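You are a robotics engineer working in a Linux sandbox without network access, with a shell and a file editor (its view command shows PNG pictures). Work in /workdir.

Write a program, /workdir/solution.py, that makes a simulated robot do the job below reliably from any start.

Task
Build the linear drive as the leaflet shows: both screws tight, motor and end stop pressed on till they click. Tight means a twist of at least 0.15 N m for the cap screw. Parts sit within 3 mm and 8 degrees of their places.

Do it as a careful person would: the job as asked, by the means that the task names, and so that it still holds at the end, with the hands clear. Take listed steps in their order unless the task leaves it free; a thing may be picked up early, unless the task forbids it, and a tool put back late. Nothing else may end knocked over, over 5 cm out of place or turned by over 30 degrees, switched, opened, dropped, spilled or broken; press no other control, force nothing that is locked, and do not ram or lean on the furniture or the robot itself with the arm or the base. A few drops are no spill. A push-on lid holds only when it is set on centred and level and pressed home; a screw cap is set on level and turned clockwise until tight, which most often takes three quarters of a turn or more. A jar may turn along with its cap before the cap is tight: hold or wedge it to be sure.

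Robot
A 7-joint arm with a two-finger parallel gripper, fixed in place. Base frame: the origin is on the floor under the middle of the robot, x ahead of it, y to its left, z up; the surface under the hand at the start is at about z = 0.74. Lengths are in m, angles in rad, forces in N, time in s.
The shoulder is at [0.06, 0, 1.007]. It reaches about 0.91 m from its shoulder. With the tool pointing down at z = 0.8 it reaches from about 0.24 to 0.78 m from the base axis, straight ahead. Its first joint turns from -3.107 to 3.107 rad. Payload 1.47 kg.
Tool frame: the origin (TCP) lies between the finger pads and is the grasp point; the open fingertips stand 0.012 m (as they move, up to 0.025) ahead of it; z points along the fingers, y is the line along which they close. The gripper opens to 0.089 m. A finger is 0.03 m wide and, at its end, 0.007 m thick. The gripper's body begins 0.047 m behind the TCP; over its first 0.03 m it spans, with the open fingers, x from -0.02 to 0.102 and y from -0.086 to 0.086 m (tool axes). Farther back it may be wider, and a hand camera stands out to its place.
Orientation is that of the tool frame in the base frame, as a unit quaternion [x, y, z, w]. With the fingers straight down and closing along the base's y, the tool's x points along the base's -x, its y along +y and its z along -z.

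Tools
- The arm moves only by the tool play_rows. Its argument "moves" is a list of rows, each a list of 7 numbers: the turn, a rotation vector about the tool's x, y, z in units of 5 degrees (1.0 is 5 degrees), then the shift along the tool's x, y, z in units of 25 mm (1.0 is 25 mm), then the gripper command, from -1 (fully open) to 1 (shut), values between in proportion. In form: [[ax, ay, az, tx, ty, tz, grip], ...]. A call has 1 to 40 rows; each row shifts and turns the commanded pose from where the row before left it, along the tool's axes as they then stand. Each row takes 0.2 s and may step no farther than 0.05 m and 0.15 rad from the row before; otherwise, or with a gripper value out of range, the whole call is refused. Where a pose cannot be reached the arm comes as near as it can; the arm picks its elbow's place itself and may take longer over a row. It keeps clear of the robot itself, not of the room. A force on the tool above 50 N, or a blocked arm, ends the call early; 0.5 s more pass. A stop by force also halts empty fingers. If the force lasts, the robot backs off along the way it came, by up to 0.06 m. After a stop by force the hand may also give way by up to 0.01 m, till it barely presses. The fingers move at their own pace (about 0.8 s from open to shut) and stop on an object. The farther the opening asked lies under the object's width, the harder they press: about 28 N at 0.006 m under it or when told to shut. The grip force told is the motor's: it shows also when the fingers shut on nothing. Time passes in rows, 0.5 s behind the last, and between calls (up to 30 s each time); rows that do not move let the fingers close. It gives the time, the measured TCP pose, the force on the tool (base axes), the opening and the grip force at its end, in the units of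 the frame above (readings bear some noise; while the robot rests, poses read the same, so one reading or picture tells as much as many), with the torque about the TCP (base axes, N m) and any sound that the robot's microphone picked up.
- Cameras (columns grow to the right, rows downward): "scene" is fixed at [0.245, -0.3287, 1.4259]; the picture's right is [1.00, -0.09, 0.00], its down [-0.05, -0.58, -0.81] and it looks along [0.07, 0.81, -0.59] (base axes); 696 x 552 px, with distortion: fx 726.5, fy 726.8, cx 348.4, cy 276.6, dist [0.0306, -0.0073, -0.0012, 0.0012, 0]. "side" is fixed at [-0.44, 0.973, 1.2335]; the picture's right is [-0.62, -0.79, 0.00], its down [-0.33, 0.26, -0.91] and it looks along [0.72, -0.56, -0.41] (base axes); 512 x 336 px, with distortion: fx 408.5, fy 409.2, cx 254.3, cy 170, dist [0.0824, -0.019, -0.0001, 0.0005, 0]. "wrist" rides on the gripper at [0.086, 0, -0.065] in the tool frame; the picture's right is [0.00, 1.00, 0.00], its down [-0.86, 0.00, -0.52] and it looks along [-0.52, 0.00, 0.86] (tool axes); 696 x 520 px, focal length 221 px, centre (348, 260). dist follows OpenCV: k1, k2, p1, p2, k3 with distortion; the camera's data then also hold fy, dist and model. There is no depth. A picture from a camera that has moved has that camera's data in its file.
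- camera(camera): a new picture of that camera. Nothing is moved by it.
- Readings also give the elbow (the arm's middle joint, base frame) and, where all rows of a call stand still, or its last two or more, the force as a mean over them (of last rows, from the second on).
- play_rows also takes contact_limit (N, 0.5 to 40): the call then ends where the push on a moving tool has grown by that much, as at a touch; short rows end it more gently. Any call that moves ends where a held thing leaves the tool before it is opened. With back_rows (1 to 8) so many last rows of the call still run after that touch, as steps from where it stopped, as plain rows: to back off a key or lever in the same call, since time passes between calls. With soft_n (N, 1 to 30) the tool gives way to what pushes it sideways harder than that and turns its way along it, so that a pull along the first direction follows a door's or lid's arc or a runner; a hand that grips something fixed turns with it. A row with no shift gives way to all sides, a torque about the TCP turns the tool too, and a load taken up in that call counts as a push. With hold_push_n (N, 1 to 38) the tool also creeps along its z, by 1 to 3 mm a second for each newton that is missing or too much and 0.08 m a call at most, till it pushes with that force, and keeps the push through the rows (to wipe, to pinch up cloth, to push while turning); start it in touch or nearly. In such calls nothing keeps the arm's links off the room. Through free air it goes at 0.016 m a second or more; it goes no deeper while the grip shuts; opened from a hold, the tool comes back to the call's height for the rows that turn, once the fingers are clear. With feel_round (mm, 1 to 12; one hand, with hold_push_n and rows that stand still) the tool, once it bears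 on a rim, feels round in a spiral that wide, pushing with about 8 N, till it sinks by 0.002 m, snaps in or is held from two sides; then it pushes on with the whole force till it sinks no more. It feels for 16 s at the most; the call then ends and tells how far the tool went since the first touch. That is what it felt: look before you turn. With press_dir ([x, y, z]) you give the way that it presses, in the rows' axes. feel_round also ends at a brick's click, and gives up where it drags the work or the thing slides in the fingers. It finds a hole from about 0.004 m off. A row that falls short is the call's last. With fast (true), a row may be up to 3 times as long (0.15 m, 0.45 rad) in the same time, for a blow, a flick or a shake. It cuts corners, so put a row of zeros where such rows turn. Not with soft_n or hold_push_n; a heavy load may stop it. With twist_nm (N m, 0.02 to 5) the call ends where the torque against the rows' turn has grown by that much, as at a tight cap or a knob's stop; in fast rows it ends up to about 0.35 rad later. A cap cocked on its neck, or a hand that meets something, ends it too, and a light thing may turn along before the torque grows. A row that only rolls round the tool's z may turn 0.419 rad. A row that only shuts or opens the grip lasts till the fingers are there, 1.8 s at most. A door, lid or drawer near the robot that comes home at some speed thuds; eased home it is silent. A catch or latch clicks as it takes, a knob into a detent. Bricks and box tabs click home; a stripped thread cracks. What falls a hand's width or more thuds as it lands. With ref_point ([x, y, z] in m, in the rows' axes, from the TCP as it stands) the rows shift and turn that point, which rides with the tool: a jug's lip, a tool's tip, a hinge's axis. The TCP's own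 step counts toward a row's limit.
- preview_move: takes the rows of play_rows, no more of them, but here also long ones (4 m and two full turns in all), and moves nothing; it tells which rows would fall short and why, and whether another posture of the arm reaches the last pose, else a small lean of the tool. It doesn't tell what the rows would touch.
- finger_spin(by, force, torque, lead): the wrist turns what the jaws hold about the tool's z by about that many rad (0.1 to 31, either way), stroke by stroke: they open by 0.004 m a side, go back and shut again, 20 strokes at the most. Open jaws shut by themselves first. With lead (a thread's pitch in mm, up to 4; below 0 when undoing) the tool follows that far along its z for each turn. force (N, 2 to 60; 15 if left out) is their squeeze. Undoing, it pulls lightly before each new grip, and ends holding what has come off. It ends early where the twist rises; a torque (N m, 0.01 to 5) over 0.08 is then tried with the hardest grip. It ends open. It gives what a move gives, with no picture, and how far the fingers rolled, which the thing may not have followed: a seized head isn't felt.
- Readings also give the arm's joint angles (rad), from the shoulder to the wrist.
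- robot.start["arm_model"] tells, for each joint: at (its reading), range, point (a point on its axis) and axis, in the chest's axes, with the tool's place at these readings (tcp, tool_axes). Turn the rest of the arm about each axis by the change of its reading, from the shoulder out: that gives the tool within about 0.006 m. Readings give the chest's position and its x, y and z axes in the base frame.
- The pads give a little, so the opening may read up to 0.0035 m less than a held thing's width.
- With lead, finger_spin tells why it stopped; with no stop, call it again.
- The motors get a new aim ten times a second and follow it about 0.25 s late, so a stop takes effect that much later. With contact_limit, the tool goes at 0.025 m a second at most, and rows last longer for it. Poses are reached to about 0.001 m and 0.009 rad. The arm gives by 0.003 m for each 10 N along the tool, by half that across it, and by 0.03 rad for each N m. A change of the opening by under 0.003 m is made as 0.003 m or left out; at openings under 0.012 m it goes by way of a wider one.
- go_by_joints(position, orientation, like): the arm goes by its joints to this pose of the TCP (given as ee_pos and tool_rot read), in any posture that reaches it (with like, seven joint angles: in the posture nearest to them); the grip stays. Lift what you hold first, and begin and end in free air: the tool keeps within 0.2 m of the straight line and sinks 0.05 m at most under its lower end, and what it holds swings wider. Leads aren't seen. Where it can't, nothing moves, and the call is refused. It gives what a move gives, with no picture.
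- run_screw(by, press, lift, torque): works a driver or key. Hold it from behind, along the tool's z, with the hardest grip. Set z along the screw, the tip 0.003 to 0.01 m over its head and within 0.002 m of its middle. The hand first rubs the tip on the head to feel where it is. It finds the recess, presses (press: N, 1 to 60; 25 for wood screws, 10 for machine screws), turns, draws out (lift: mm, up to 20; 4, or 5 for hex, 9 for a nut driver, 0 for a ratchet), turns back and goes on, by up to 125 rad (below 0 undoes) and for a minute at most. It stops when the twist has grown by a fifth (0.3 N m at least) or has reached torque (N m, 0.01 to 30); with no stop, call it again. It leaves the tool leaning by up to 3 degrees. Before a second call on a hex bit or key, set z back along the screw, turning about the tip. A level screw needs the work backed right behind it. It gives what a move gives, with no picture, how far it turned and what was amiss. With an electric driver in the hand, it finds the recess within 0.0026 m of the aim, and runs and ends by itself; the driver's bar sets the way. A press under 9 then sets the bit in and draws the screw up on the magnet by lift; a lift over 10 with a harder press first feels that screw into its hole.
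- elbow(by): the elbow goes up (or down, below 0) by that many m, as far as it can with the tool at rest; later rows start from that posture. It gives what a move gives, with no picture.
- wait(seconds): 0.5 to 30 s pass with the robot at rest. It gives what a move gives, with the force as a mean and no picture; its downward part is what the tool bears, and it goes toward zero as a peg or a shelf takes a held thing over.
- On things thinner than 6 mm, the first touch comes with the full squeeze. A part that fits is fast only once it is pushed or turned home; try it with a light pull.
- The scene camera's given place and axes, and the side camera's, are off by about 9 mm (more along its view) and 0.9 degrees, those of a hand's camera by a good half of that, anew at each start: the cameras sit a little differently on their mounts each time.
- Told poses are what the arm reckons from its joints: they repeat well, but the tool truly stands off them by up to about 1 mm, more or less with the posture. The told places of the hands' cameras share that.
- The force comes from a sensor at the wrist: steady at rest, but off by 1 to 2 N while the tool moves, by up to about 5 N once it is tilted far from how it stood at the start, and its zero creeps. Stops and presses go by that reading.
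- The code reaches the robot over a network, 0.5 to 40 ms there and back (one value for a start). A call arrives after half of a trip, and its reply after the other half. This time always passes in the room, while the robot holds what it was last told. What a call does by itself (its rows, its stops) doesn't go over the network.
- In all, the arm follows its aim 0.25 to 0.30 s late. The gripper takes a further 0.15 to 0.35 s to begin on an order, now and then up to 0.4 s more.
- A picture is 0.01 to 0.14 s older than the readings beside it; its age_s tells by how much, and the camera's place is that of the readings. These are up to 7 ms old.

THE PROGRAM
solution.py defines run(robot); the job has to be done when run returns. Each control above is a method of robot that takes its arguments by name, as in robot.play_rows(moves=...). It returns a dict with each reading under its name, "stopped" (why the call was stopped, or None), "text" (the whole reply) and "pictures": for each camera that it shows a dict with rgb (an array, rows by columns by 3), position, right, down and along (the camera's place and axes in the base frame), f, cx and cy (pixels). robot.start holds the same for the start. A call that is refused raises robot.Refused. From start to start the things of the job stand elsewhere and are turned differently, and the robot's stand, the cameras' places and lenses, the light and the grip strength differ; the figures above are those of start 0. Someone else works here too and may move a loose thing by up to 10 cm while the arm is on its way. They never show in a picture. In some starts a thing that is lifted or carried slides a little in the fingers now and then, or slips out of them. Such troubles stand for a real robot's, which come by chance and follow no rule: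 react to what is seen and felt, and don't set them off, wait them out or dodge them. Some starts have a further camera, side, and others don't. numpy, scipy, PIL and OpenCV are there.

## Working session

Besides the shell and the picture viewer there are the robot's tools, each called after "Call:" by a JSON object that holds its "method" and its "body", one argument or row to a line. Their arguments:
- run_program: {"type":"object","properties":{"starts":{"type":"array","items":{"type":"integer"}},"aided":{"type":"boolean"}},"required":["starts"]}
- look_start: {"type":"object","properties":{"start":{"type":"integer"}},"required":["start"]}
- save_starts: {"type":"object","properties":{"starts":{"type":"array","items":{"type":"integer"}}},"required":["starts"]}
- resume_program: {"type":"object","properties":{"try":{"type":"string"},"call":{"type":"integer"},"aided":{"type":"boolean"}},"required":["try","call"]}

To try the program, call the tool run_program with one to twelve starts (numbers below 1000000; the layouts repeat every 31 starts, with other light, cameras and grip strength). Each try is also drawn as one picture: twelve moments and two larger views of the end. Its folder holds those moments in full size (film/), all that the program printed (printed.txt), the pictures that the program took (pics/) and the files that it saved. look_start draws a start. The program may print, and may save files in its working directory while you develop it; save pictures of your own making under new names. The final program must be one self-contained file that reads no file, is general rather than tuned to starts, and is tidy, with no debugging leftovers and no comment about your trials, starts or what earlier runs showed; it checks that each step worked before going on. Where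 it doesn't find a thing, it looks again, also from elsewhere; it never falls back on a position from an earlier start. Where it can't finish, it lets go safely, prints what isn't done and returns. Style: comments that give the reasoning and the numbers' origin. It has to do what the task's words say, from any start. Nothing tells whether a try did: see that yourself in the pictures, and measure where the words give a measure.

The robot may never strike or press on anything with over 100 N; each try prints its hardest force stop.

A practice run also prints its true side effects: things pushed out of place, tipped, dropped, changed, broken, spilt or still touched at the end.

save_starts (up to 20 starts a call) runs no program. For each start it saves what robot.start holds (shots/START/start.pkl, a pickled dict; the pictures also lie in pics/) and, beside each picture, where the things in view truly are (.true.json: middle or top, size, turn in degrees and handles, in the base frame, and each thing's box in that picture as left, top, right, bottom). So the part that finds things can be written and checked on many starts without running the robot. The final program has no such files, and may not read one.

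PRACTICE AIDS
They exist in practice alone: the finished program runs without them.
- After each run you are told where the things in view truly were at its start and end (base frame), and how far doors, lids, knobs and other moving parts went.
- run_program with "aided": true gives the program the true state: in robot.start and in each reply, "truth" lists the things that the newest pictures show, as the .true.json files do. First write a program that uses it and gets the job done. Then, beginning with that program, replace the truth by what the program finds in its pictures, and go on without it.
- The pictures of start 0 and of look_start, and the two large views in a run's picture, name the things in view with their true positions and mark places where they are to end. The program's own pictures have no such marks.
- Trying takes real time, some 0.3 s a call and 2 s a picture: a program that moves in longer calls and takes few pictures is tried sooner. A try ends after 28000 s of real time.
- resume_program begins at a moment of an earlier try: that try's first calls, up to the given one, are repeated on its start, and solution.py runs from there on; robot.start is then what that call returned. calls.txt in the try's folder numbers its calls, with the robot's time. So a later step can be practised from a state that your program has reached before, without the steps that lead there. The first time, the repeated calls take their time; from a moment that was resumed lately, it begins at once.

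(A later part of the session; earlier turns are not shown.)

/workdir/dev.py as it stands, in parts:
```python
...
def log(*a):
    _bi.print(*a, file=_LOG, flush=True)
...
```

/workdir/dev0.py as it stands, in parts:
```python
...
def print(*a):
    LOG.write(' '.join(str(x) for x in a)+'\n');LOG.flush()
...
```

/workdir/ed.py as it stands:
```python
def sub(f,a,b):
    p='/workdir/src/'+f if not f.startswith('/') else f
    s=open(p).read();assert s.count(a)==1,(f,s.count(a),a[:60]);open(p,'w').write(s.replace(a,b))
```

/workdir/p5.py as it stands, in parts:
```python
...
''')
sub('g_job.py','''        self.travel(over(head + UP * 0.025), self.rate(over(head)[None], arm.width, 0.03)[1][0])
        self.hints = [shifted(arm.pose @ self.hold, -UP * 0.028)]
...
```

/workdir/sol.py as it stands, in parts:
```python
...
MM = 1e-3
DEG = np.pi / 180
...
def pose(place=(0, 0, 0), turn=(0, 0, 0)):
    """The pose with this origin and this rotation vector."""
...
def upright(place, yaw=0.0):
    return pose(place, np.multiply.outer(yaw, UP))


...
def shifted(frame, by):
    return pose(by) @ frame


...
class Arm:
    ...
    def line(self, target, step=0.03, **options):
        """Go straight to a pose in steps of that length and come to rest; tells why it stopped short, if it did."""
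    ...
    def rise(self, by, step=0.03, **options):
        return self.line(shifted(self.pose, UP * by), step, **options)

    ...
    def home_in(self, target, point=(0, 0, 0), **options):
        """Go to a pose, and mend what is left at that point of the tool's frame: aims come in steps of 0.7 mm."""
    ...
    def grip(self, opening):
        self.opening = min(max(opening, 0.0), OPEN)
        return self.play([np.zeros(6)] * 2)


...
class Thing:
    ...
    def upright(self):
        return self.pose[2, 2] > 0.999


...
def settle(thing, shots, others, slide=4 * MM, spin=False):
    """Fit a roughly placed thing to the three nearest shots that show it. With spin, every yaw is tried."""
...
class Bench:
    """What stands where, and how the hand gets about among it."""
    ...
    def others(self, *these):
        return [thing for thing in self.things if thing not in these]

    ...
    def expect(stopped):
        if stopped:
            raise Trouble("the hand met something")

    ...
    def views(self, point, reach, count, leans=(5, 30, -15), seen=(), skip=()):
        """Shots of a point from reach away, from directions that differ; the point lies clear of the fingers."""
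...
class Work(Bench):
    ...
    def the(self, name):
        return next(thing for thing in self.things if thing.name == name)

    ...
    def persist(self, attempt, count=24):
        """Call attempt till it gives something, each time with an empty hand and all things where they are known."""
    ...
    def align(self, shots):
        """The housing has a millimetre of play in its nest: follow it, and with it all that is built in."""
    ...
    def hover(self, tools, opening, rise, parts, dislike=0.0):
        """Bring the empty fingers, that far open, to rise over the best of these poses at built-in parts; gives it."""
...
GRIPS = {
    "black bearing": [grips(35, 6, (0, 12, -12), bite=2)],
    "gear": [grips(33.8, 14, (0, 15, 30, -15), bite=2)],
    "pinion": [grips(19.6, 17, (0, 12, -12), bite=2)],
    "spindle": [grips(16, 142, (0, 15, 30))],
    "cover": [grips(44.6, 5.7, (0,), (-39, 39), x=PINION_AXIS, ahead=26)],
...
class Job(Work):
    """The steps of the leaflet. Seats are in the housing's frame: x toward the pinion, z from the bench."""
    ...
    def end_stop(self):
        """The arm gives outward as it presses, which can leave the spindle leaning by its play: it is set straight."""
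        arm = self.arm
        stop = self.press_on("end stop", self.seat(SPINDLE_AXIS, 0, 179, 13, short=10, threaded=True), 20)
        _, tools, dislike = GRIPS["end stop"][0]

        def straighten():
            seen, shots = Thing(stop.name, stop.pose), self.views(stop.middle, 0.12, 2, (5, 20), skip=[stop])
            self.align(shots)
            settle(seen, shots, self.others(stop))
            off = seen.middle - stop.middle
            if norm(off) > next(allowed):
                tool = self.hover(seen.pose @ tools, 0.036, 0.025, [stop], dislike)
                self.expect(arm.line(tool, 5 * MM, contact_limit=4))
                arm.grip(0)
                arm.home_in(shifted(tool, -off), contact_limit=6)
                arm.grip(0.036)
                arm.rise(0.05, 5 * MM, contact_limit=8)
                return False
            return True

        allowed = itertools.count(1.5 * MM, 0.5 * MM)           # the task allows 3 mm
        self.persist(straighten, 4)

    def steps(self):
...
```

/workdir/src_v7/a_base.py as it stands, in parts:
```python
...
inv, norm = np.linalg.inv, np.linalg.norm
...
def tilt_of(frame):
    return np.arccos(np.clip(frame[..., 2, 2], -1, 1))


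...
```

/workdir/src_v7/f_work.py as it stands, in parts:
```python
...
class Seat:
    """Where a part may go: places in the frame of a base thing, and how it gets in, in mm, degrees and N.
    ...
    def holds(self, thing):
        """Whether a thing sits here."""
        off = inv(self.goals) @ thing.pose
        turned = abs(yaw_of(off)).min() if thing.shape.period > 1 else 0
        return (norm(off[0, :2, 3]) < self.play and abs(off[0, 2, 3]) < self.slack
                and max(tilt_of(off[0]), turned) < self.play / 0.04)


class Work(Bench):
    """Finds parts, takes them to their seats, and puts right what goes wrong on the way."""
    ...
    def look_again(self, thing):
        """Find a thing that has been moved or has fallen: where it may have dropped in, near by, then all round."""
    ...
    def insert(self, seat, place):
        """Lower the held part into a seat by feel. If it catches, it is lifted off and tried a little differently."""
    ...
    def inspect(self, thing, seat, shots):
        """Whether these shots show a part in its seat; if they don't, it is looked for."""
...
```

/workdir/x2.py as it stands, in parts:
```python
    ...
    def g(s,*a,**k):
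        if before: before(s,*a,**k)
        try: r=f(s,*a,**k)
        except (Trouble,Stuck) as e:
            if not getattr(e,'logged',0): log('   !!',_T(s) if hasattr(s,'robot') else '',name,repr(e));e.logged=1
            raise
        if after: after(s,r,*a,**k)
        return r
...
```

```bash
cd /workdir
python - <<'E'
from ed import sub
sub('g_job.py','''        """The arm gives outward as it presses, which can leave the spindle leaning by its play: it is set straight."""
''','''        """Press it on; if that leaves the spindle leaning by its play, set it straight.

        The spindle's six-sided end rocks on the bearing at some angles and sits firm at others, so it is also turned.
        """
''')
sub('g_job.py','''                arm.home_in(shifted(tool, -off), contact_limit=6)
''','''                arm.home_in(shifted(tool, -off), contact_limit=6)
                arm.line(upright(stop.middle, 11 * DEG) @ pose(-stop.middle) @ arm.pose, contact_limit=6)
''')
sub('g_job.py','''        allowed = itertools.count(1.5 * MM, 0.5 * MM)           # the task allows 3 mm
        self.persist(straighten, 4)
''','''        allowed = itertools.count(1.8 * MM, 0.3 * MM)           # up to the task's 3 mm
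        self.persist(straighten, 5)
''')
E
cat > xg.py <<'E'
def _state(s,tag):
    T=s.robot.seen or [];g=lambda k:[t for t in T if k in t['name']]
    sp=g('spindle');b=g('black ball')
    log('   >>',tag,'sp',[(t['centre'],t['tilt'],t['yaw']) for t in sp],'b',[(sp[0]['yaw']-t['yaw'])%30 for t in b if sp],'stop',[(t['centre'],t['yaw']) for t in g('end stop')],'nuts',[t['yaw'] for t in g('half')],'car',[t['yaw'] for t in g('carriage')],'gear',[t['yaw'] for t in g('gear wheel')],[t['yaw'] for t in g('pinion')],'motor',[t['yaw'] for t in g('motor')])
_views0=Bench.views
def _views(s,point,*a,**k):
    r=_views0(s,point,*a,**k)
    if point[2]>.89: _state(s,'views')
    return r
Bench.views=_views
_es0=Job.end_stop
def _es(s):
    _es0(s);log('END STOP DONE; forced rounds');arm=s.arm;stop=s.the('end stop');_,tools,dislike=GRIPS['end stop'][0]
    for k in range(7):
        seen,shots=Thing(stop.name,stop.pose),s.views(stop.middle,0.12,2,(5,20),skip=[stop]);s.align(shots);settle(seen,shots,s.others(stop));off=seen.middle-stop.middle
        if k==6: break
        tool=s.hover(seen.pose@tools,0.036,0.025,[stop],dislike);s.expect(arm.line(tool,5*MM,contact_limit=4));arm.grip(0)
        arm.home_in(shifted(tool,-off),contact_limit=6)
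        r=arm.line(upright(stop.middle,11*DEG)@pose(-stop.middle)@arm.pose,contact_limit=6);log('   turned',r,arm.force,arm.reply['ft_torque'])
        arm.grip(0.036);arm.rise(0.05,5*MM,contact_limit=8)
Job.end_stop=_es
E
grep -n "^def upright" -A6 src/a_base.py; python build.py dev.py x2.py xg.py && python -c "import solution" && awk 'length>120' sol.py
```

```text
53:def upright(place, yaw=0.0):
54-    return pose(place, np.multiply.outer(yaw, UP))
55-
56-
57-def tool_pose(place, yaw, lean=0.0):
58-    """Fingers down with the camera side toward yaw; a lean over 0 lifts the camera side."""
59-    return upright(place, yaw) @ np.diag([1.0, -1, -1, 1]) @ pose(turn=np.multiply.outer(lean, [0, 1, 0]))
```

Call:
{"method": "run_program", "body": {
  "starts": [305,307],
  "aided": true
}}

```text
start 305: the program ran to its end; ended at 1886 s after 1125 calls; force stops 0; side effects: half nut1 on the floor; picture: runs/048_start305/film.png
truly, at the start (base frame, m): small black ball bearing middle [0.214, 0.366, 0.745], turned -152.0 degrees; white gear wheel middle [0.224, 0.539, 0.751], turned -179.0 degrees; brass pinion middle [0.125, 0.473, 0.752], turned -146.0 degrees; short threaded spindle middle [0.566, 0.41, 0.835], turned -45.0 degrees; blue housing cover middle [0.287, 0.694, 0.748], turned 106.0 degrees; large orange ball bearing middle [0.275, 0.413, 0.746], turned 71.0 degrees; red buffer ring middle [0.367, 0.263, 0.745], turned -55.0 degrees; bronze half nut middle [0.274, 0.291, 0.753], turned 32.0 degrees; bronze half nut middle [0.049, 0.516, 0.753], turned -133.0 degrees; green nut carriage middle [0.362, 0.375, 0.757], turned 28.0 degrees; cap screw middle [0.432, 0.223, 0.75], turned 63.0 degrees; cap screw middle [0.431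, 0.134, 0.75], turned 87.0 degrees; yellow end stop middle [0.398, 0.641, 0.749], turned 106.0 degrees; black motor middle [0.495, 0.58, 0.778], turned -93.0 degrees
truly, at the end (base frame, m): small black ball bearing middle [0.396, 0.495, 0.756], turned 178.0 degrees; white gear wheel middle [0.396, 0.495, 0.773], turned -177.0 degrees; brass pinion middle [0.433, 0.457, 0.774], turned -154.0 degrees; short threaded spindle middle [0.274, 0.338, 0.749], turned -86.0 degrees; blue housing cover middle [0.41, 0.48, 0.795], turned -45.0 degrees; large orange ball bearing middle [0.396, 0.494, 0.802], turned 82.0 degrees; red buffer ring middle [0.396, 0.492, 0.813], turned -72.0 degrees; bronze half nut middle [0.394, 0.49, 0.831], turned -132.0 degrees; bronze half nut middle [0.397, -0.062, 0.007], turned 145.0 degrees; green nut carriage middle [0.362, 0.375, 0.757], turned 28.0 degrees; cap screw middle [0.477, 0.465, 0.789], turned 99.0 degrees; cap screw middle [0.344, 0.495, 0.789], turned 129.0 degrees; yellow end stop middle [0.398, 0.641, 0.749], turned 106.0 degrees; black motor middle [0.495, 0.58, 0.778], turned -93.0 degrees; gear housing middle [0.41, 0.481, 0.77], turned -45.0 degrees
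Stopped: the half nut is nowhere to be seen. Not done: the half nuts, the carriage, the motor, the end stop.

start 307: the program ran to its end; ended at 1780 s after 1039 calls; force stops 0; side effects: none; picture: runs/048_start307/film.png
truly, at the start (base frame, m): small black ball bearing middle [0.273, 0.365, 0.745], turned 123.0 degrees; white gear wheel middle [0.277, 0.692, 0.751], turned 158.0 degrees; brass pinion middle [0.136, 0.747, 0.752], turned -91.0 degrees; short threaded spindle middle [0.495, 0.41, 0.835], turned -45.0 degrees; blue housing cover middle [0.017, 0.715, 0.748], turned 130.0 degrees; large orange ball bearing middle [0.417, 0.579, 0.746], turned -26.0 degrees; red buffer ring middle [0.163, 0.533, 0.745], turned 133.0 degrees; bronze half nut middle [0.115, 0.388, 0.753], turned 117.0 degrees; bronze half nut middle [0.065, 0.446, 0.753], turned -146.0 degrees; green nut carriage middle [0.334, 0.229, 0.757], turned -68.0 degrees; cap screw middle [0.483, 0.532, 0.75], turned 178.0 degrees; cap screw middle [0.464, 0.484, 0.75], turned -153.0 degrees; yellow end stop middle [0.135, 0.621, 0.749], turned -90.0 degrees; black motor middle [0.191, 0.417, 0.778], turned 86.0 degrees; gear housing middle [0.339, 0.481, 0.77], turned -45.0 degrees
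truly, at the end (base frame, m): small black ball bearing middle [0.326, 0.495, 0.756], turned 163.0 degrees; white gear wheel middle [0.326, 0.495, 0.774], turned -170.0 degrees; brass pinion middle [0.363, 0.458, 0.774], turned 170.0 degrees; short threaded spindle middle [0.326, 0.495, 0.842], turned 74.0 degrees; blue housing cover middle [0.34, 0.481, 0.795], turned -45.0 degrees; large orange ball bearing middle [0.326, 0.495, 0.802], turned -55.0 degrees; red buffer ring middle [0.326, 0.495, 0.813], turned 144.0 degrees; bronze half nut middle [0.32, 0.49, 0.831], turned -137.0 degrees; bronze half nut middle [0.331, 0.501, 0.831], turned 44.0 degrees; green nut carriage middle [0.326, 0.496, 0.835], turned -51.0 degrees; cap screw middle [0.273, 0.495, 0.789], turned 160.0 degrees; cap screw middle [0.407, 0.466, 0.789], turned -178.0 degrees; yellow end stop middle [0.326, 0.495, 0.929], turned -60.0 degrees; black motor middle [0.363, 0.457, 0.815], turned 56.0 degrees; gear housing middle [0.34, 0.481, 0.77], turned -45.0 degrees; leaflet middle [0.465, 0.785, 0.873], turned -52.0 degrees
Trying again: the ring has been moved.
The linear drive is built.
```

```bash
cd /workdir; for d in $(ls -d runs/*_start30[57] | tail -2); do echo $d; grep -E ">>|end stop off|turned None|   turned|END STOP|click" $d/log.txt | cut -c1-260; done
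```

```text
runs/048_start305
   >> views sp [([0.395, 0.495, 0.842], 1, 1.0)] b [3.0] stop [([0.398, 0.641, 0.749], 106.0)] nuts [32.0, -133.0] car [28.0] gear [-178.0] [-154.0] motor [-93.0]
   >> views sp [([0.395, 0.495, 0.842], 1, 1.0)] b [3.0] stop [([0.398, 0.641, 0.749], 106.0)] nuts [32.0, -133.0] car [28.0] gear [-179.0] [-155.0] motor [-93.0]
runs/048_start307
   >> views sp [([0.325, 0.494, 0.842], 1, -1.0)] b [26.0] stop [([0.135, 0.621, 0.749], -90.0)] nuts [117.0, -146.0] car [-68.0] gear [122.0] [-60.0] motor [86.0]
   >> views sp [([0.325, 0.494, 0.842], 1, 0.0)] b [26.0] stop [([0.135, 0.621, 0.749], -90.0)] nuts [117.0, -146.0] car [-68.0] gear [122.0] [-60.0] motor [86.0]
    click ['snap']
    click ['snap']
   >> views sp [([0.326, 0.496, 0.842], 1, 0.0)] b [26.0] stop [([0.327, 0.497, 0.929], -135.0)] nuts [-137.0, 44.0] car [-51.0] gear [122.0] [-60.0] motor [56.0]
    end stop off [1.4 2.1 0. ] share 0.59 seen (-0.2 0.2 -1.0|0 tilt 0/1)
   >> views sp [([0.326, 0.495, 0.842], 0, 11.0)] b [7.0] stop [([0.325, 0.496, 0.929], -124.0)] nuts [-137.0, 44.0] car [-51.0] gear [127.0] [-65.0] motor [56.0]
    end stop off [0.2 0.2 0. ] share 0.63 seen (0.6 -0.4 -1.0|0 tilt 0/0)
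END STOP DONE; forced rounds
   >> views sp [([0.326, 0.495, 0.842], 0, 11.0)] b [7.0] stop [([0.325, 0.496, 0.929], -124.0)] nuts [-137.0, 44.0] car [-51.0] gear [127.0] [-65.0] motor [56.0]
    end stop off [-0.   0.4  0. ] share 0.66 seen (0.4 -0.5 -1.0|0 tilt 0/0)
   turned None [-0.5  0.2  0. ] [0.0, -0.04, -0.02]
   >> views sp [([0.326, 0.495, 0.841], 0, 21.0)] b [16.0] stop [([0.326, 0.495, 0.928], -114.0)] nuts [-137.0, 44.0] car [-51.0] gear [137.0] [-84.0] motor [56.0]
    end stop off [ 0.3 -0.4  0. ] share 0.60 seen (-0.3 -0.2 0.0|0 tilt 0/0)
   turned None [-1.5 -0.6  2.8] [-0.17, 0.12, -0.05]
   >> views sp [([0.326, 0.495, 0.842], 0, 32.0)] b [24.0] stop [([0.326, 0.495, 0.929], -102.0)] nuts [-137.0, 44.0] car [-51.0] gear [148.0] [-107.0] motor [56.0]
    end stop off [ 0.6 -0.   0. ] share 0.59 seen (-0.0 0.2 -1.0|0 tilt 0/0)
   turned None [-0.8  0.3 -0.6] [-0.05, -0.03, -0.01]
   >> views sp [([0.326, 0.495, 0.842], 0, 42.0)] b [3.0] stop [([0.326, 0.496, 0.929], -92.0)] nuts [-137.0, 44.0] car [-51.0] gear [158.0] [-128.0] motor [56.0]
    end stop off [0.8 0.5 0. ] share 0.54 seen (0.3 -0.2 -1.0|0 tilt 0/0)
   turned None [-0.6  0.3  0.1] [0.0, -0.09, -0.02]
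   >> views sp [([0.326, 0.495, 0.841], 0, 53.0)] b [13.0] stop [([0.325, 0.495, 0.928], -81.0)] nuts [-137.0, 44.0] car [-51.0] gear [169.0] [-148.0] motor [56.0]
    end stop off [-0.3 -0.1  0. ] share 0.62 seen (0.2 0.1 0.0|0 tilt 0/0)
   turned None [-1.3 -0.1  2.5] [-0.11, 0.04, -0.03]
   >> views sp [([0.326, 0.495, 0.841], 0, 63.0)] b [21.0] stop [([0.326, 0.495, 0.929], -70.0)] nuts [-137.0, 44.0] car [-51.0] gear [179.0] [-169.0] motor [56.0]
    end stop off [ 0.5 -0.5  0. ] share 0.53 seen (-0.3 -0.2 -1.0|0 tilt 0/0)
   turned None [-0.5  0.1  0.2] [-0.03, -0.03, -0.02]
   >> views sp [([0.326, 0.495, 0.842], 0, 74.0)] b [1.0] stop [([0.326, 0.495, 0.929], -60.0)] nuts [-137.0, 44.0] car [-51.0] gear [-170.0] [170.0] motor [56.0]
    end stop off [ 0.2 -0.1  0. ] share 0.54 seen (-0.3 0.1 -1.0|0 tilt 0/0)
```

```bash
cd /workdir && python build.py
d=runs/048_start305; n=$(grep -n "INSTALL ring" $d/log.txt | head -1 | cut -d: -f1); tail -n +$n $d/log.txt | cut -c1-200 | head -60; tail -1 $d/log.txt; tail -1 runs/048_start307/log.txt; uptime; ls -l --time-style=full-iso runs/048_start30*/{log.txt,solution.py,film.png} | cut -c30-; sed -n 205,266p src/g_job.py
```

```text
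626 1035s INSTALL ring
  626 1035s pick ring [0.3679 0.2633 0.745 ] w 46 lean -38 cost 0.1
   picked w 0.0456 F 28 err (0.0 -0.4 0.0|0 tilt 0/0) share 0.87
    646 1062s hold err (0.5 -0.7 -0.7|0 tilt 0/0) 
    656 1078s inserted h -0.3 lean -38 guide (0.3 -0.6 -0.6|0 tilt 0/0)
    inspect True 0.41 seat (-0.2 -0.1 0.0|0 tilt 0/0)
STEP 660 the half nuts
660 1087s INSTALL half nut
  660 1087s pick half nut [0.0492 0.5164 0.753 ] w 30 lean -38 cost 0.3
   picked w 0.0300 F 28 err (0.2 0.3 0.0|1 tilt 0/0) share 0.84
    680 1118s hold err (-0.5 -0.2 0.4|2 tilt 0/0) 
    685 1128s inserted h -0.1 lean -38 guide (0.2 -0.3 -0.6|0 tilt 0/0)
    inspect True 0.57 seat (-0.4 -0.9 0.0|1 tilt 0/0)
689 1136s INSTALL half nut
  689 1136s pick half nut [0.2742 0.2905 0.753 ] w 30 lean -30 cost 0.7
   picked w 0.0300 F 28 err (-0.5 -0.9 0.0|-3 tilt 0/0) share 0.87
    712 1168s hold err (0.7 0.9 -0.4|-2 tilt 0/0) 
    717 1179s inserted h 0.3 lean -30 guide (0.6 -0.4 -0.6|0 tilt 0/0)
   721 1186s LOOK AGAIN half nut [0.39   0.4888 0.831 ] lastfit 0.58 238 (-0.0 0.8 -0.0|-3 tilt 0/0)
   closely half nut 0.92 [0.3949 0.4882 0.8355]
   closely half nut 1.10 [0.3923 0.4885 0.8318]
   761 1250s found half nut [0.3923 0.4885 0.8318] (2.3 0.5 0.8|-8 tilt 161/0)
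    inspect False 0.48 seat (-0.3 0.3 0.0|-2 tilt 0/0)
  SHIFT half nut
  761 1250s pick half nut [0.3923 0.4885 0.8318] w 33 lean -45 cost 1.2
   picked w 0.0289 F 28 err (2.0 1.1 0.8|-5 tilt 161/1) share 0.27
    782 1312s hold err (-0.6 -0.3 -2.7|8 tilt 164/23) SLID [-1.1512  0.     -0.2331] 4.3
    790 1322s inserted h 0.1 lean -49 guide (0.4 0.6 -0.6|-0 tilt 0/0)
   794 1327s LOOK AGAIN half nut [0.2126 0.4829 0.756 ] lastfit 0.16 56 (7.6 0.9 9.0|-75 tilt 161/90)
   closely half nut 1.80 [0.2052 0.4823 0.7475]
   806 1342s found half nut [0.2052 0.4823 0.7475] (0.2 0.3 0.5|2 tilt 90/90)
  SHIFT half nut
  806 1342s pick half nut [0.2052 0.4823 0.7475] w 30 lean 60 cost 1.2
   picked w 0.0296 F 27 err (0.4 -1.0 0.6|6 tilt 90/90) share 0.73
    825 1381s hold err (-0.7 -0.6 -0.5|5 tilt 0/0) 
    831 1390s inserted h -0.2 lean -30 guide (0.4 0.6 -0.6|-0 tilt 0/0)
   835 1395s LOOK AGAIN half nut [0.2129 0.4822 0.7528] lastfit 0.56 71 (-0.1 -0.8 -0.2|5 tilt 0/0)
   closely half nut 1.83 [0.2136 0.4832 0.753 ]
   847 1409s found half nut [0.2136 0.4832 0.753 ] (0.6 0.2 0.0|-1 tilt 0/0)
  847 1409s pick half nut [0.2136 0.4832 0.753 ] w 30 lean -38 cost 0.2
   picked w 0.0300 F 28 err (0.5 0.3 -0.0|-2 tilt 0/0) share 0.77
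    867 1445s hold err (0.1 0.0 0.3|-3 tilt 0/0) 
    877 1461s inserted h -0.2 lean -38 guide (0.3 0.4 -0.6|-0 tilt 0/0)
    inspect True 0.63 seat (-1.7 -0.2 0.0|-2 tilt 0/0)
    squeeze False
    inspect True 0.64 seat (10.1 12.8 0.0|177 tilt 0/0)
   893 1493s LOOK AGAIN half nut [0.3893 0.4881 0.831 ] lastfit 0.17 137 (-4.7 -1.9 0.0|-3 tilt 0/0)
   closely half nut 1.29 [0.3936 0.4902 0.831 ]
   912 1520s found half nut [0.3936 0.4902 0.831 ] (-0.4 0.2 0.0|1 tilt 0/0)
    inspect True 0.82 seat (-4.7 -1.9 0.0|-3 tilt 0/0)
    squeeze False
   930 1566s LOOK AGAIN half nut [0.4043 0.5024 0.831 ] lastfit 0.60 264 (10.3 12.4 0.0|177 tilt 0/0)
   closely half nut 0.00 [0.3945 0.4947 0.8364]
   closely half nut 0.00 [0.3906 0.4964 0.8419]
   rough half nut [(0.55, [0.384, 0.493, 0.848]), (0.54, [0.392, 0.491, 0.857]), (0.47, [0.395, 0.483, 0.854])]
   closely half nut 0.18 [0.4484 0.4953 0.8105]
   closely half nut 0.23 [0.3988 0.5331 0.8005]
   closely half nut 0.00 [0.3916 0.492  0.8316]
   closely half nut 0.48 [0.404  0.4753 0.854 ]
   rough half nut [(0.56, [0.714, -0.134, 0.755]), (0.56, [0.747, -0.109, 0.753]), (0.53, [0.697, -0.149, 0.753])]
END 1125 1886.2 cpu 613 MB 314
END 1039 1780.1 cpu 432 MB 302
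 03:38:03 up 21:39,  0 users,  load average: 0.11, 0.40, 0.43
464 1970-01-01 00:00:00.000000000 +0000 runs/048_start305/film.png
317 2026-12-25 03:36:42.130431762 +0000 runs/048_start305/log.txt
818 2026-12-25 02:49:47.234558176 +0000 runs/048_start305/solution.py
495 1970-01-01 00:00:00.000000000 +0000 runs/048_start307/film.png
614 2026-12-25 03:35:49.742434115 +0000 runs/048_start307/log.txt
818 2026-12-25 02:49:48.078558138 +0000 runs/048_start307/solution.py
        arm = self.arm
        bearing = self.build_in("orange bearing", SPINDLE_AXIS, 0, 56, 17, short=3, push=3, threaded=True, slack=7)
        _, tools, dislike = grips(32, 12, OVER_SPINDLE, ahead=0)
        spiral = np.diff(heading(np.arange(37) * np.pi / 6) * np.linspace(0, 3 * MM, 37)[:, None], axis=0)
        pushes = itertools.count(9, 4)

        def press():
            home = self.hover(bearing.pose @ tools, 0.032, 0.135, [bearing], dislike)
            arm.line(shifted(home, UP * 0.012), 5 * MM, contact_limit=4)
            arm.line(shifted(home, -UP * 3 * MM), MM, contact_limit=6)
            if 2 * MM < (arm.pose - home)[2, 3] < 0.012:
                arm.bear_down(next(pushes), spiral)
            high = (arm.pose - home)[2, 3]
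            arm.rise(0.135, 5 * MM, contact_limit=8)
            if abs(high) > 2 * MM:
                raise Trouble("the orange bearing is not home")
            return True

        self.persist(press, 4)
        self.lean = np.zeros(3)

    def half_nuts(self):
        """Each is set on the ring a little off the thread, where the fingers have room; then both are squeezed on."""
        sides, nuts = {90: (4, "far half nut"), -90: (-2, "near half nut")}, {}

        def seat(yaw, off):
            return self.seat(SPINDLE_AXIS, off, 78, 2, [yaw], threaded=True, play=10)

        def attempt():
            for yaw, (off, grip) in sides.items():
                if yaw not in nuts:
                    nuts[yaw] = self.install("half nut", seat(yaw, off), GRIPS[grip])
            shut, shots = self.squeeze(list(nuts.values()))
            for yaw, nut in list(nuts.items()):
                if shut:
                    nut.pose = seat(yaw, 0).goals[0]
                elif not self.inspect(nut, seat(yaw, sides[yaw][0]), shots):
                    nut.fixed = False
                    self.built.remove(nuts.pop(yaw))
            return shut

        self.persist(attempt, 4)

    def squeeze(self, nuts):
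        """Close the fingers round both half nuts; tells whether these then measure their 30 mm, and gives shots."""
        arm, centre = self.arm, self.seat(SPINDLE_AXIS, 0, 78, 2, [0]).goals[0]
        tools = centre @ grips(30, 2, OVER_SPINDLE, (0, 180, 15, -15, 165, 195)).tools
        tool, shut = self.hover(tools, 0.052, 0.12, nuts, np.repeat([0, 1], [6, 12])), False
        if not arm.line(tool, 5 * MM, contact_limit=4):
            for allowed in (3 * DEG, 4.5 * DEG, 6 * DEG):       # they may turn as they close; the task allows 8
                for opening in (0.038, 0.032, 0.024):
                    arm.grip(opening)
                shut = 0.027 < arm.width < 0.031
                turn = np.clip(seam(self.shoot(), centre), -0.2, 0.2) if shut else 0
                if abs(turn) > allowed:
                    arm.line(centre @ upright((0, 0, 0), -turn) @ inv(centre) @ arm.pose, contact_limit=12)
                arm.grip(0.04)
                if abs(turn) <= allowed or arm.line(tool, contact_limit=4):
                    break
        shots = [self.shoot()]
        arm.rise(0.12, 5 * MM, contact_limit=8)
        return shut, shots + [self.shoot()]
```

View /workdir/runs/048_start305/film.png

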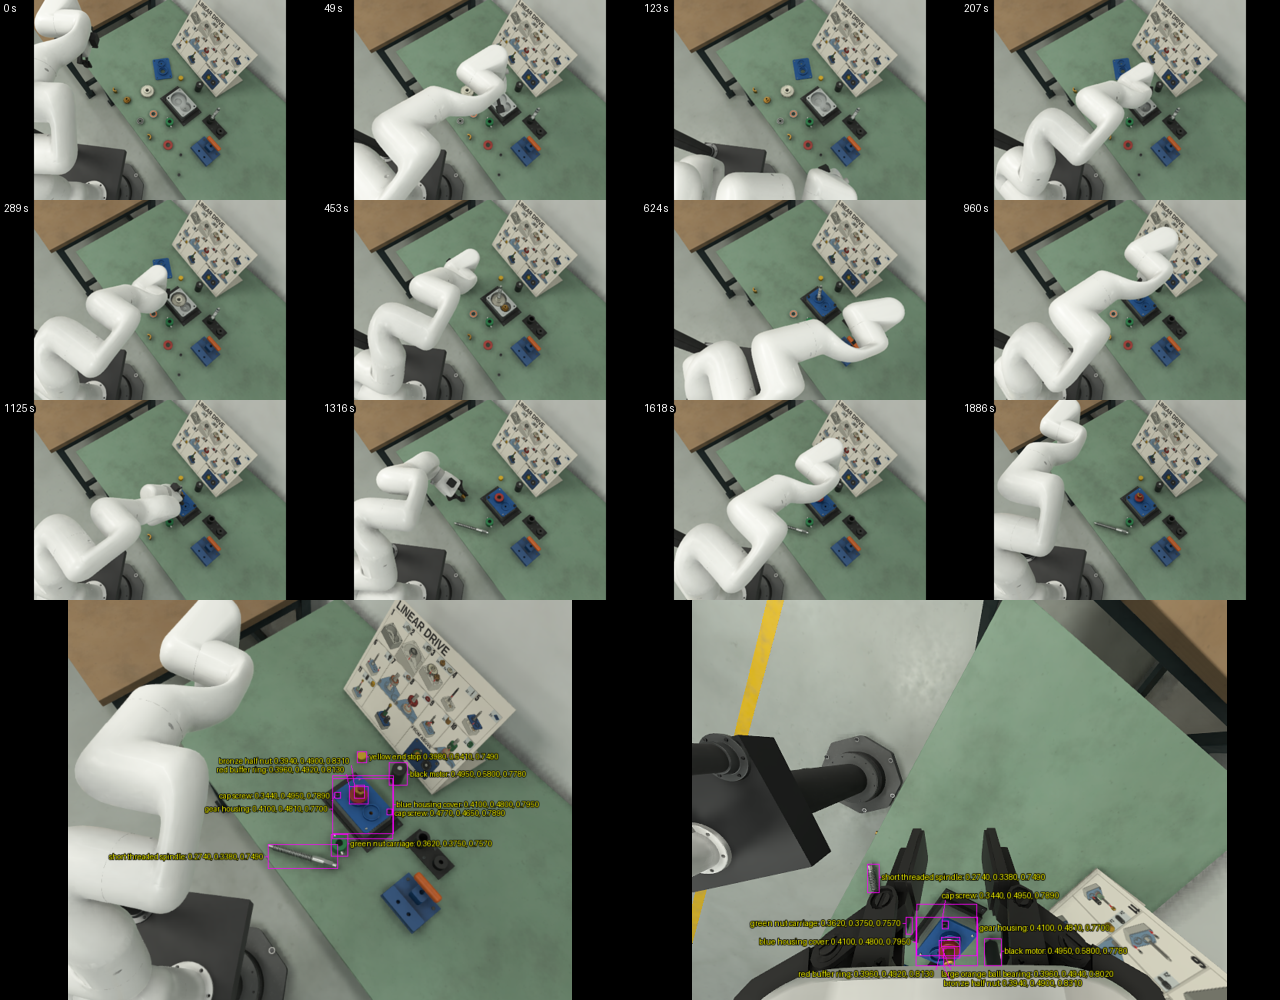

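```bash
cd /workdir && sed -n 22,60p src/f_work.py; sed -n 114,186p src/f_work.py; sed -n 385,450p src/f_work.py; cat vz.py | head -40; ls runs/048_start305 | head -30; sed -n 90,104p x2.py
```

```text
SOCKETS = {"spindle": ("spindle stand", 0, 5, 42), "key": ("key stand", 0, 4, 40),
           "motor": ("spindle stand", 70, 7.5, 16)}
SQUAT = ("black bearing", "orange bearing", "ring", "gear", "pinion", "end stop")      # these drop flat from 30 degrees
# A round of pictures: the camera's place in the housing's frame, yaw from the arm's bearing, lean.
ROUND = [(-0.3, -0.15, 70, 15), (-0.3, 0.08, 0, 25), (-0.1, 0.1, 20, 25), (-0.1, -0.12, 110, 0), (0, -0.02, 0, 25),
         (0.1, -0.12, -110, 0), (0.1, 0.1, -20, 25), (0.3, 0.08, 0, 25), (0.3, -0.15, -70, 15), (0, -0.17, 0, 30)]
# What is tried when a part catches: two rings of offsets, a little over an aim's step apart; turns to either side,
# enough to cover the 60 degrees of a hexagon; and shifts along the pads, for a long part that has swung between them.
NUDGES = [np.zeros(3)] + [radius * MM * heading(angle) for radius, count in ((0.9, 5), (1.8, 7))
                          for angle in np.arange(count) * 4 * np.pi / count + radius]
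TWISTS = [0, *np.outer(range(1, 8), [1, -1]).ravel()]
SLIDES = np.outer([2.2, 4.4, 6.6, 8.8], [MM, -MM]).ravel()
SPINDLE_FOOT = TABLE + 0.012


class Seat:
    """Where a part may go: places in the frame of a base thing, and how it gets in, in mm, degrees and N.

    It comes down from rise over them, meets its mate at entry, and goes on with at most that push till it is short
    of them. A part with teeth or flats is turned in steps of twist if it catches. A threaded one passes the spindle.
    """

    def __init__(self, base, places, entry, rise=0, short=0, push=5, twist=0, threaded=False, play=4.5, slack=2.7):
        self.base, self.places, self.push, self.twist, self.threaded = base, places, push, twist * DEG, threaded
        self.play, self.slack = play * MM, slack * MM           # how far aside and how high a seated part may seem
        self.entry, self.rise, self.short = entry * MM, max(rise, entry + 12) * MM, short * MM

    @property
    def goals(self):
        return self.base.pose @ self.places

    def holds(self, thing):
        """Whether a thing sits here."""
        off = inv(self.goals) @ thing.pose
        turned = abs(yaw_of(off)).min() if thing.shape.period > 1 else 0
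        return (norm(off[0, :2, 3]) < self.play and abs(off[0, 2, 3]) < self.slack
                and max(tilt_of(off[0]), turned) < self.play / 0.04)


        return []

    def look_round(self, aside=0.0):
        """Shots of the whole bench, from its nearer end on; aside shifts them all toward the robot and outward."""
        ends = [apply(self.housing.pose, (x, y, 0)) for x, y, *_ in (ROUND[0], ROUND[-2])]
        order = ROUND[::1 if np.argmin(norm(ends - self.arm.pose[:3, 3], axis=1)) == 0 else -1]
        return [shot for x, y, turn, lean in order
                for shot in self.high_view(apply(self.housing.pose, (x * (1 + 5 * aside), y - aside, 0)), turn, lean)]

    def look_closely(self, guess, likely=False):
        """The thing at about the place of this guess, however it lies; none if near shots don't show it there."""
        size = guess.shape.size
        self.add(guess, True)                       # to keep the hand off it
        shots = self.views(guess.middle, max(0.16, 1.25 * size), 3, (-20, 0, 20, 45), skip=[guess])
        self.things.remove(guess)
        if shots:
            search = Search(guess.name, shots, self.things, guess.middle, max(0.015, size / 3), self.top)
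            score, found = search.closely(guess.pose)
            score += 0.2 * (likely or guess.name == "spindle")  # a thread blurs the edges
            self.socket(found)
            self.matches.append((score, found))
            found.checked = score > SURE - 0.05
            return found if found.checked else None

    def socket(self, thing):
        """If a thing's top is over its socket, it leans there about its foot, which pictures hardly show."""
        for seat in self.resting_places(thing) if thing.name in SOCKETS else ():
            foot, length = seat.goals[0, :3, 3], UP * thing.shape.high[2]
            axis = apply(thing.pose, length) - foot
            if norm(axis - length) < 0.015:
                yaw = yaw_of(seat.base.pose) + wrap(yaw_of(thing.pose) - yaw_of(seat.base.pose), np.pi)
                thing.pose = pose(foot, np.cross(UP, unit(axis))) @ upright((0, 0, 0), yaw)

    def seek(self, name, shots, centre, radius, tilts=(0, 90, 180)):
        """The thing in these shots, if they show it. All but sure matches on the bare bench get a closer look."""
        matches = Search(name, shots, self.things, centre, radius, self.top).roughly(stances(name, tilts))
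        matches.sort(key=lambda match: 0.2 * (norm((match[1].middle - centre)[:2]) / radius) ** 2 - match[0])
        for score, guess in matches[:3]:
            if score > SURE and guess.upright and guess.bottom < TABLE + MM and 180 not in tilts:
                settle(guess, shots, self.things, 2 * MM, spin=guess.shape.size < 0.1)
                return guess
            if score > 0.6 and (found := self.look_closely(guess, score > 1)):
                return found

    def find(self, name, looks):
        """Take these looks in turn till one shows the thing. Dark on dark scores little, so in the end the best fair
        match will do: the fingers will tell if it is wrong."""
        self.matches = [(0.85, None)]
        found = next(filter(None, (look() for look in looks)), None) or max(self.matches, key=lambda pair: pair[0])[1]
        if not found:
            raise Stuck(f"the {name} is nowhere to be seen")
        return found

    def look_again(self, thing):
        """Find a thing that has been moved or has fallen: where it may have dropped in, near by, then all round."""
        arm, last, name = self.arm, np.r_[thing.middle[:2], TABLE + 0.02], thing.name
        self.strayed.remove(thing)
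        self.things.remove(thing)
        arm.rise(max(TABLE + thing.shape.size + 0.04 - arm.pose[2, 3], 0.03), 0.01, contact_limit=10)
        hints = [hint for hint in self.hints if norm((apply(hint, thing.shape.middle) - last)[:2]) < 0.03]
        reach = 0.22 + 0.6 * thing.shape.size
        below = [Search(name, [], self.things, last, 0).rested(np.eye(4), last[None] + by)[0]
                 for by in (0, *0.035 * heading(np.arange(4) * np.pi / 2))]
        tries = [*[functools.partial(self.look_closely, Thing(name, hint)) for hint in hints],
                 lambda: self.seek(name, self.views(last, reach, 2, (25, 5)), last, 0.2),
                 lambda: self.look_closely(Thing(name, below[0])),      # white on metal, say, shows only by its edges
                 lambda: self.seek(name, self.look_round(), last, 0.6),
                 *[functools.partial(self.look_closely, Thing(name, where)) for where in below[1:]],
                 lambda: self.seek(name, self.look_round(0.06), last, 0.9)]
        found = self.find(name, tries)
        thing.pose, thing.checked, self.hints = found.pose, found.checked, []
        self.things.append(thing)

    def inspect(self, thing, seat, shots):
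        """Whether these shots show a part in its seat; if they don't, it is looked for."""
        self.align(shots)
        tries = [Thing(thing.name, shifted(thing.pose, UP * high * MM)) for high in (0, 4)]
        turn = 15 * DEG * (thing.name == "carriage")            # only its small pins show how it is turned
        shares = [fit(seen, shots, self.others(thing), 2 * MM, turn, (1, 1, 1, 0, 0, thing.shape.period > 0))[0]
                  for seen in tries]
        share, seen = shares[0], tries[int(shares[1] > shares[0] + 0.05)]
        if share > 0.45 and seat.holds(seen) and thing not in self.strayed:
            return True
        self.strayed = [thing, *(other for other in self.strayed if other is not thing)]
        self.hints = [(seen if share > 0.45 else thing).pose]
        self.look_again(thing)
        return thing.checked and seat.holds(thing)

    def install(self, name, seat, choices, midway=None, finish=None):
        """Fetch a part with one of these Grips and leave it in a seat.

        midway and finish are done while it is held; finish tells whether the part is known to be home.
        """
        def attempt():
            loose = [t for t in self.things if t.name == name and not t.fixed]
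            for thing in loose if not midway else ():
                if thing.checked and seat.holds(thing):         # it has slipped right into place
                    return thing
            ways = [self.plan(t, choices, seat) if tilt_of(t.pose) < 6 * DEG else None for t in loose]
            thing, way = min(zip(loose, ways), key=lambda pair: pair[1].cost if pair[1] else 99 + tilt_of(pair[0].pose))
            if not way:
                return self.prepare(thing, choices, seat)
            self.fetch(thing, way, seat)
            if midway:
                midway()
            shots = self.place(way, seat, finish)
            thing.pose = shifted(thing.pose, UP * (seat.goals[0, 2, 3] - thing.pose[2, 3]))
            return (thing.fixed or self.inspect(thing, seat, shots)) and thing

        self.moving = []
        thing = self.persist(attempt)
        thing.pose, thing.fixed = seat.goals[np.argmin(abs(yaw_of(inv(seat.goals) @ thing.pose)))], True
        self.built += [thing] * (seat.base is self.housing)
        return thing

    def prepare(self, thing, choices, seat):
        """No grip suits both where a part is and its seat: make room at the seat, or move the part."""
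        if wanted := self.suited(thing, choices, seat, 6):
            self.shift(thing, wanted)
        else:
            goals = shifted(seat.goals, UP * seat.short)[:, None]
            self.clear_way(thing, [Grips(g.width, (goals @ g.tools).reshape(-1, 4, 4), 0) for g in choices], seat.rise)
import numpy as np,cv2,pickle,rec,mont,st
from sol import *
np.set_printoptions(precision=3,suppress=True,linewidth=200)
MOUNT = pose((0.086, 0, -0.065), turn_of(np.array([[0, -0.8557, -0.5174], [1, 0, 0], [0, -0.5174, 0.8557]])))
NAMES={'small black ball bearing':'black bearing','white gear wheel':'gear','brass pinion':'pinion','short threaded spindle':'spindle','blue housing cover':'cover','large orange ball bearing':'orange bearing','red buffer ring':'ring','bronze half nut':'half nut','green nut carriage':'carriage','cap screw':'screw','yellow end stop':'end stop','black motor':'motor','gear housing':'housing','tee handled hex key':'key'}
def true_things(T):
    out=[]
    for t in T:
        n=NAMES.get(t['name'])
        if not n: continue
        p=upright([*t['centre'][:2],t['foot_top_z'][0]],np.radians(t['yaw']))
        if n=='housing': p=p@pose([0,0,-.005])
        if n=='half nut': p=p@pose([-.0075,0,0])
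        out.append(Thing(n,p));out[-1].t=t
    return out
def mkshot(p,rd,mount=MOUNT):
    R=np.c_[p['right'],p['down'],p['along']]@MOUNT[:3,:3].T
    c=pose(rd['ee_pos'],turn_of(R))
    return Shot(p,c,mount,[Thing('hand',c,hand_shape(round(rd['gripper_width']*1000)))])
def survey(s,mount=MOUNT,tag=None,run='021'): return [mkshot(rec.pic(l),l['last'],mount) for l in rec.shots(f'{run}_start{s}',tag)]
def oldmount(s):
    c=np.load(f'cal{s}.npy');return pose([.0862,0,-.0644],turn_of(MOUNT))@pose(c[:3],c[3:])
def geoshots(mount): 
    out=[]
    for l in pickle.load(open('geo.pkl','rb')): s=mkshot(l['pic'],l['rd'],mount);s.tag=l['tag'];out.append(s)
    return out
def overlay(shot,things,others=(),focus=None,size=400,half=None,dots=True):
    f=focus or things[0]
    c=shot.project(f.middle);h=half or np.abs(shot.project(apply(f.pose,np.vstack(f.shape.hulls)))-c).max()*1.2+3
    k=size/(2*h);A=np.array([[k,0,size/2-k*c[0]],[0,k,size/2-k*c[1]]])
    im=cv2.warpAffine(np.uint8(np.clip(255*(shot.image[...,::-1]/255)**.7,0,255)),A,(size,size),flags=cv2.INTER_CUBIC)
    if dots:
      for t in things:
        e=Edges(shot,t,[o for o in list(others)+list(things) if o is not t])
        for u in e.lay(t.pose)[0]@A[:,:2].T+A[:,2]: cv2.circle(im,(round(u[0]*4),round(u[1]*4)),4,(255,0,255),-1,cv2.LINE_AA,2)
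    return im
def best(shots,t,n,others=()):
    sc=[]
    for s in shots:
        e=Edges(s,t,others);p=s.project(t.middle)
calls.txt
film
film.png
log.txt
pics
printed.txt
rec.pkl
solution.py
state_100.pkl
state_128.pkl
state_201.pkl
state_256.pkl
state_328.pkl
state_381.pkl
state_583.pkl
state_626.pkl
state_660.pkl
        strayed=[ix(t) for t in j.strayed],plain={k:getattr(j,k) for k in('mount','told_mount','top','floor','lean')},arm={k:getattr(j.arm,k) for k in('opening',)},start={k:v for k,v in j.robot.start.items() if k in('arm_model','chest position')},last=j.robot.last)
    _pk.dump(st,open('state_%d.pkl'%j.robot.n,'wb'));log('STEP',j.robot.n,step)
def _find_state(r):
    if not r.start['time_s']: return None
    for f in sorted(_gl.glob('/workdir/runs/*/state_*.pkl'),reverse=True):
        st=_pk.load(open(f,'rb'))
        if abs(st['time']-r.start['time_s'])<(3 if globals().get('LOOSE_MATCH') else 1.0) and norm(np.array(st['ee'])-r.start['ee_pos'])<4e-4 and f.split('/')[-2].split('start')[1].split('_')[0]==_os.getcwd().split('start')[1].split('_')[0]: log('resumed',f);return st
    raise SystemExit('no state %s %s'%(r.start['time_s'],r.start['ee_pos']))
_init0=Job.__init__
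def _init(j,r):
    j.st=st=_find_state(r)
    if st:
        r.n=st['n'];r.start={**st['last'],**st['start'],**r.start};r.last=r.start
        if 'wrist' not in (r.start.get('pictures') or {}): r.start['pictures']={'wrist':dict(position=[0,0,0],right=[1,0,0],down=[0,1,0],along=[0,0,1])}
    _init0(j,r)
```

```bash
cd /workdir && grep -h -B1 "inspect False" runs/03[5689]*/log.txt runs/04[0128]*/log.txt | grep -v '^--' | cut -c1-130 | paste - - | head -20; echo; grep -h -B1 "inspect True" runs/03[5689]*/log.txt runs/04[0128]*/log.txt | grep -A1 found | grep -v '^--' | cut -c1-130 | paste - - | head -30
```

```text
   626 964s found orange bearing [0.2896 0.6013 0.808 ] (-0.4 0.3 1.0|0 tilt 0/2)	    inspect False 0.76 seat (0.2 0.8 -5.0|0 tilt 0/2)
   1148 1742s found orange bearing [0.4307 0.4607 0.808 ] (-0.3 0.7 1.0|0 tilt 0/2)	    inspect False 0.75 seat (-0.2 0.3 -5.0|0 tilt 0/2)
   929 1431s found end stop [0.2874 0.5994 0.9329] (0.4 0.4 -2.1|0 tilt 36/39)	    inspect False 0.65 seat (2.6 2.4 -7.0|0 tilt 0/39)
   811 1282s found carriage [0.3256 0.494  0.8343] (-0.4 -0.0 -0.7|0 tilt 0/0)	    inspect False 0.76 seat (-0.4 0.5 -0.3|-7 tilt 0/0)
   771 1182s found carriage [0.3982 0.4946 0.8343] (1.2 -0.4 -0.7|-0 tilt 0/0)	    inspect False 0.76 seat (0.3 0.0 -0.3|14 tilt 0/0)
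   771 1212s found carriage [0.3256 0.4938 0.8341] (-0.4 -0.2 -0.9|-0 tilt 0/0)	    inspect False 0.72 seat (-0.9 0.7 -0.3|-12 tilt 0/0)
   1010 1634s found carriage [0.2901 0.5303 0.8339] (-0.9 -0.7 -1.1|0 tilt 0/0)	    inspect False 0.83 seat (-0.6 -1.4 -0.3|10 tilt 0/0)
   761 1250s found half nut [0.3923 0.4885 0.8318] (2.3 0.5 0.8|-8 tilt 161/0)	    inspect False 0.48 seat (-0.3 0.3 0.0|-2 tilt 0/0)

   955 1450s found end stop [0.291  0.5295 0.9264] (-0.0 0.5 -2.6|0 tilt 0/0)	    inspect True 0.83 seat (-1.0 1.8 -1.0|0 tilt 0/0)
   947 1450s found motor [0.5301 0.2675 0.8149] (0.1 -0.5 -0.1|0 tilt 0/0)	    inspect True 0.69 seat (0.4 0.3 0.0|0 tilt 0/0)
   864 1282s found end stop [0.3966 0.4258 0.9262] (-0.4 -0.2 -1.8|0 tilt 0/1)	    inspect True 0.82 seat (-1.1 -0.2 0.0|0 tilt 0/1)
   274 488s found spindle [0.3608 0.4601 0.8414] (-0.2 -0.9 -0.6|0 tilt 0/1)	    inspect True 0.57 seat (-0.3 -2.1 0.0|0 tilt 0/1)
   912 1520s found half nut [0.3936 0.4902 0.831 ] (-0.4 0.2 0.0|1 tilt 0/0)	    inspect True 0.82 seat (-4.7 -1.9 0.0|-3 tilt 0/0)
```

```bash
cd /workdir && python - <<'E'
from ed import sub
sub('f_work.py','''        self.hints = [(seen if share > 0.45 else thing).pose]
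        self.look_again(thing)
        return thing.checked and seat.holds(thing)
''','''        self.hints, placed = [(seen if share > 0.45 else thing).pose], Thing(thing.name, thing.pose)
        self.look_again(thing)
        # Half hidden, a part can look much the same upside down, but it can't have turned over on the spot.
        if tilt_of(thing.pose) > 135 * DEG and norm(thing.middle - placed.middle) < 4 * MM:
            thing.pose, thing.checked = placed.pose, True
        return thing.checked and seat.holds(thing)
''')
E
grep -n "^def tilt_of" -A3 src/a_base.py; python build.py && rm -rf src_v8 && cp -r src src_v8 && cp solution.py solution_v8.py && awk 'length>120' solution.py; diff <(cat src_v7/*.py) solution.py; python - <<'E'
import sys; sys.path.insert(0,'/workdir')
from solution import *
import types
# the new branch of inspect, with the misread pose of a half nut
w=Work.__new__(Work); w.things=[]; w.strayed=[]; w.align=lambda s:None
t=Thing('half nut',upright((0.395,0.494,0.818),-2.3)); w.things=[t]
seat=Seat(Thing('housing',np.eye(4)),t.pose[None],2,play=10)
import solution; solution.fit=lambda *a,**k:(0.3,50)
def la(th):
    m=th.middle; th.pose=pose(m+(0.0023,0,0.0008),(161*DEG,0,0))@pose(-m)@th.pose; th.checked=True
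w.look_again=la
print(w.inspect(t,seat,[]))
E
```

```text
75:def tilt_of(frame):
76-    return np.arccos(np.clip(frame[..., 2, 2], -1, 1))
77-
78-
1685c1685
<         self.hints = [(seen if share > 0.45 else thing).pose]
---
>         self.hints, placed = [(seen if share > 0.45 else thing).pose], Thing(thing.name, thing.pose)
1686a1687,1689
>         # Half hidden, a part can look much the same upside down, but it can't have turned over on the spot.
>         if tilt_of(thing.pose) > 135 * DEG and norm(thing.middle - placed.middle) < 4 * MM:
>             thing.pose, thing.checked = placed.pose, True
2018c2021,2024
<         """The arm gives outward as it presses, which can leave the spindle leaning by its play: it is set straight."""
---
>         """Press it on; if that leaves the spindle leaning by its play, set it straight.
> 
>         The spindle's six-sided end rocks on the bearing at some angles and sits firm at others, so it is also turned.
>         """
2032a2039
>                 arm.line(upright(stop.middle, 11 * DEG) @ pose(-stop.middle) @ arm.pose, contact_limit=6)
2038,2039c2045,2046
<         allowed = itertools.count(1.5 * MM, 0.5 * MM)           # the task allows 3 mm
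<         self.persist(straighten, 4)
---
>         allowed = itertools.count(1.8 * MM, 0.3 * MM)           # up to the task's 3 mm
>         self.persist(straighten, 5)
True
```

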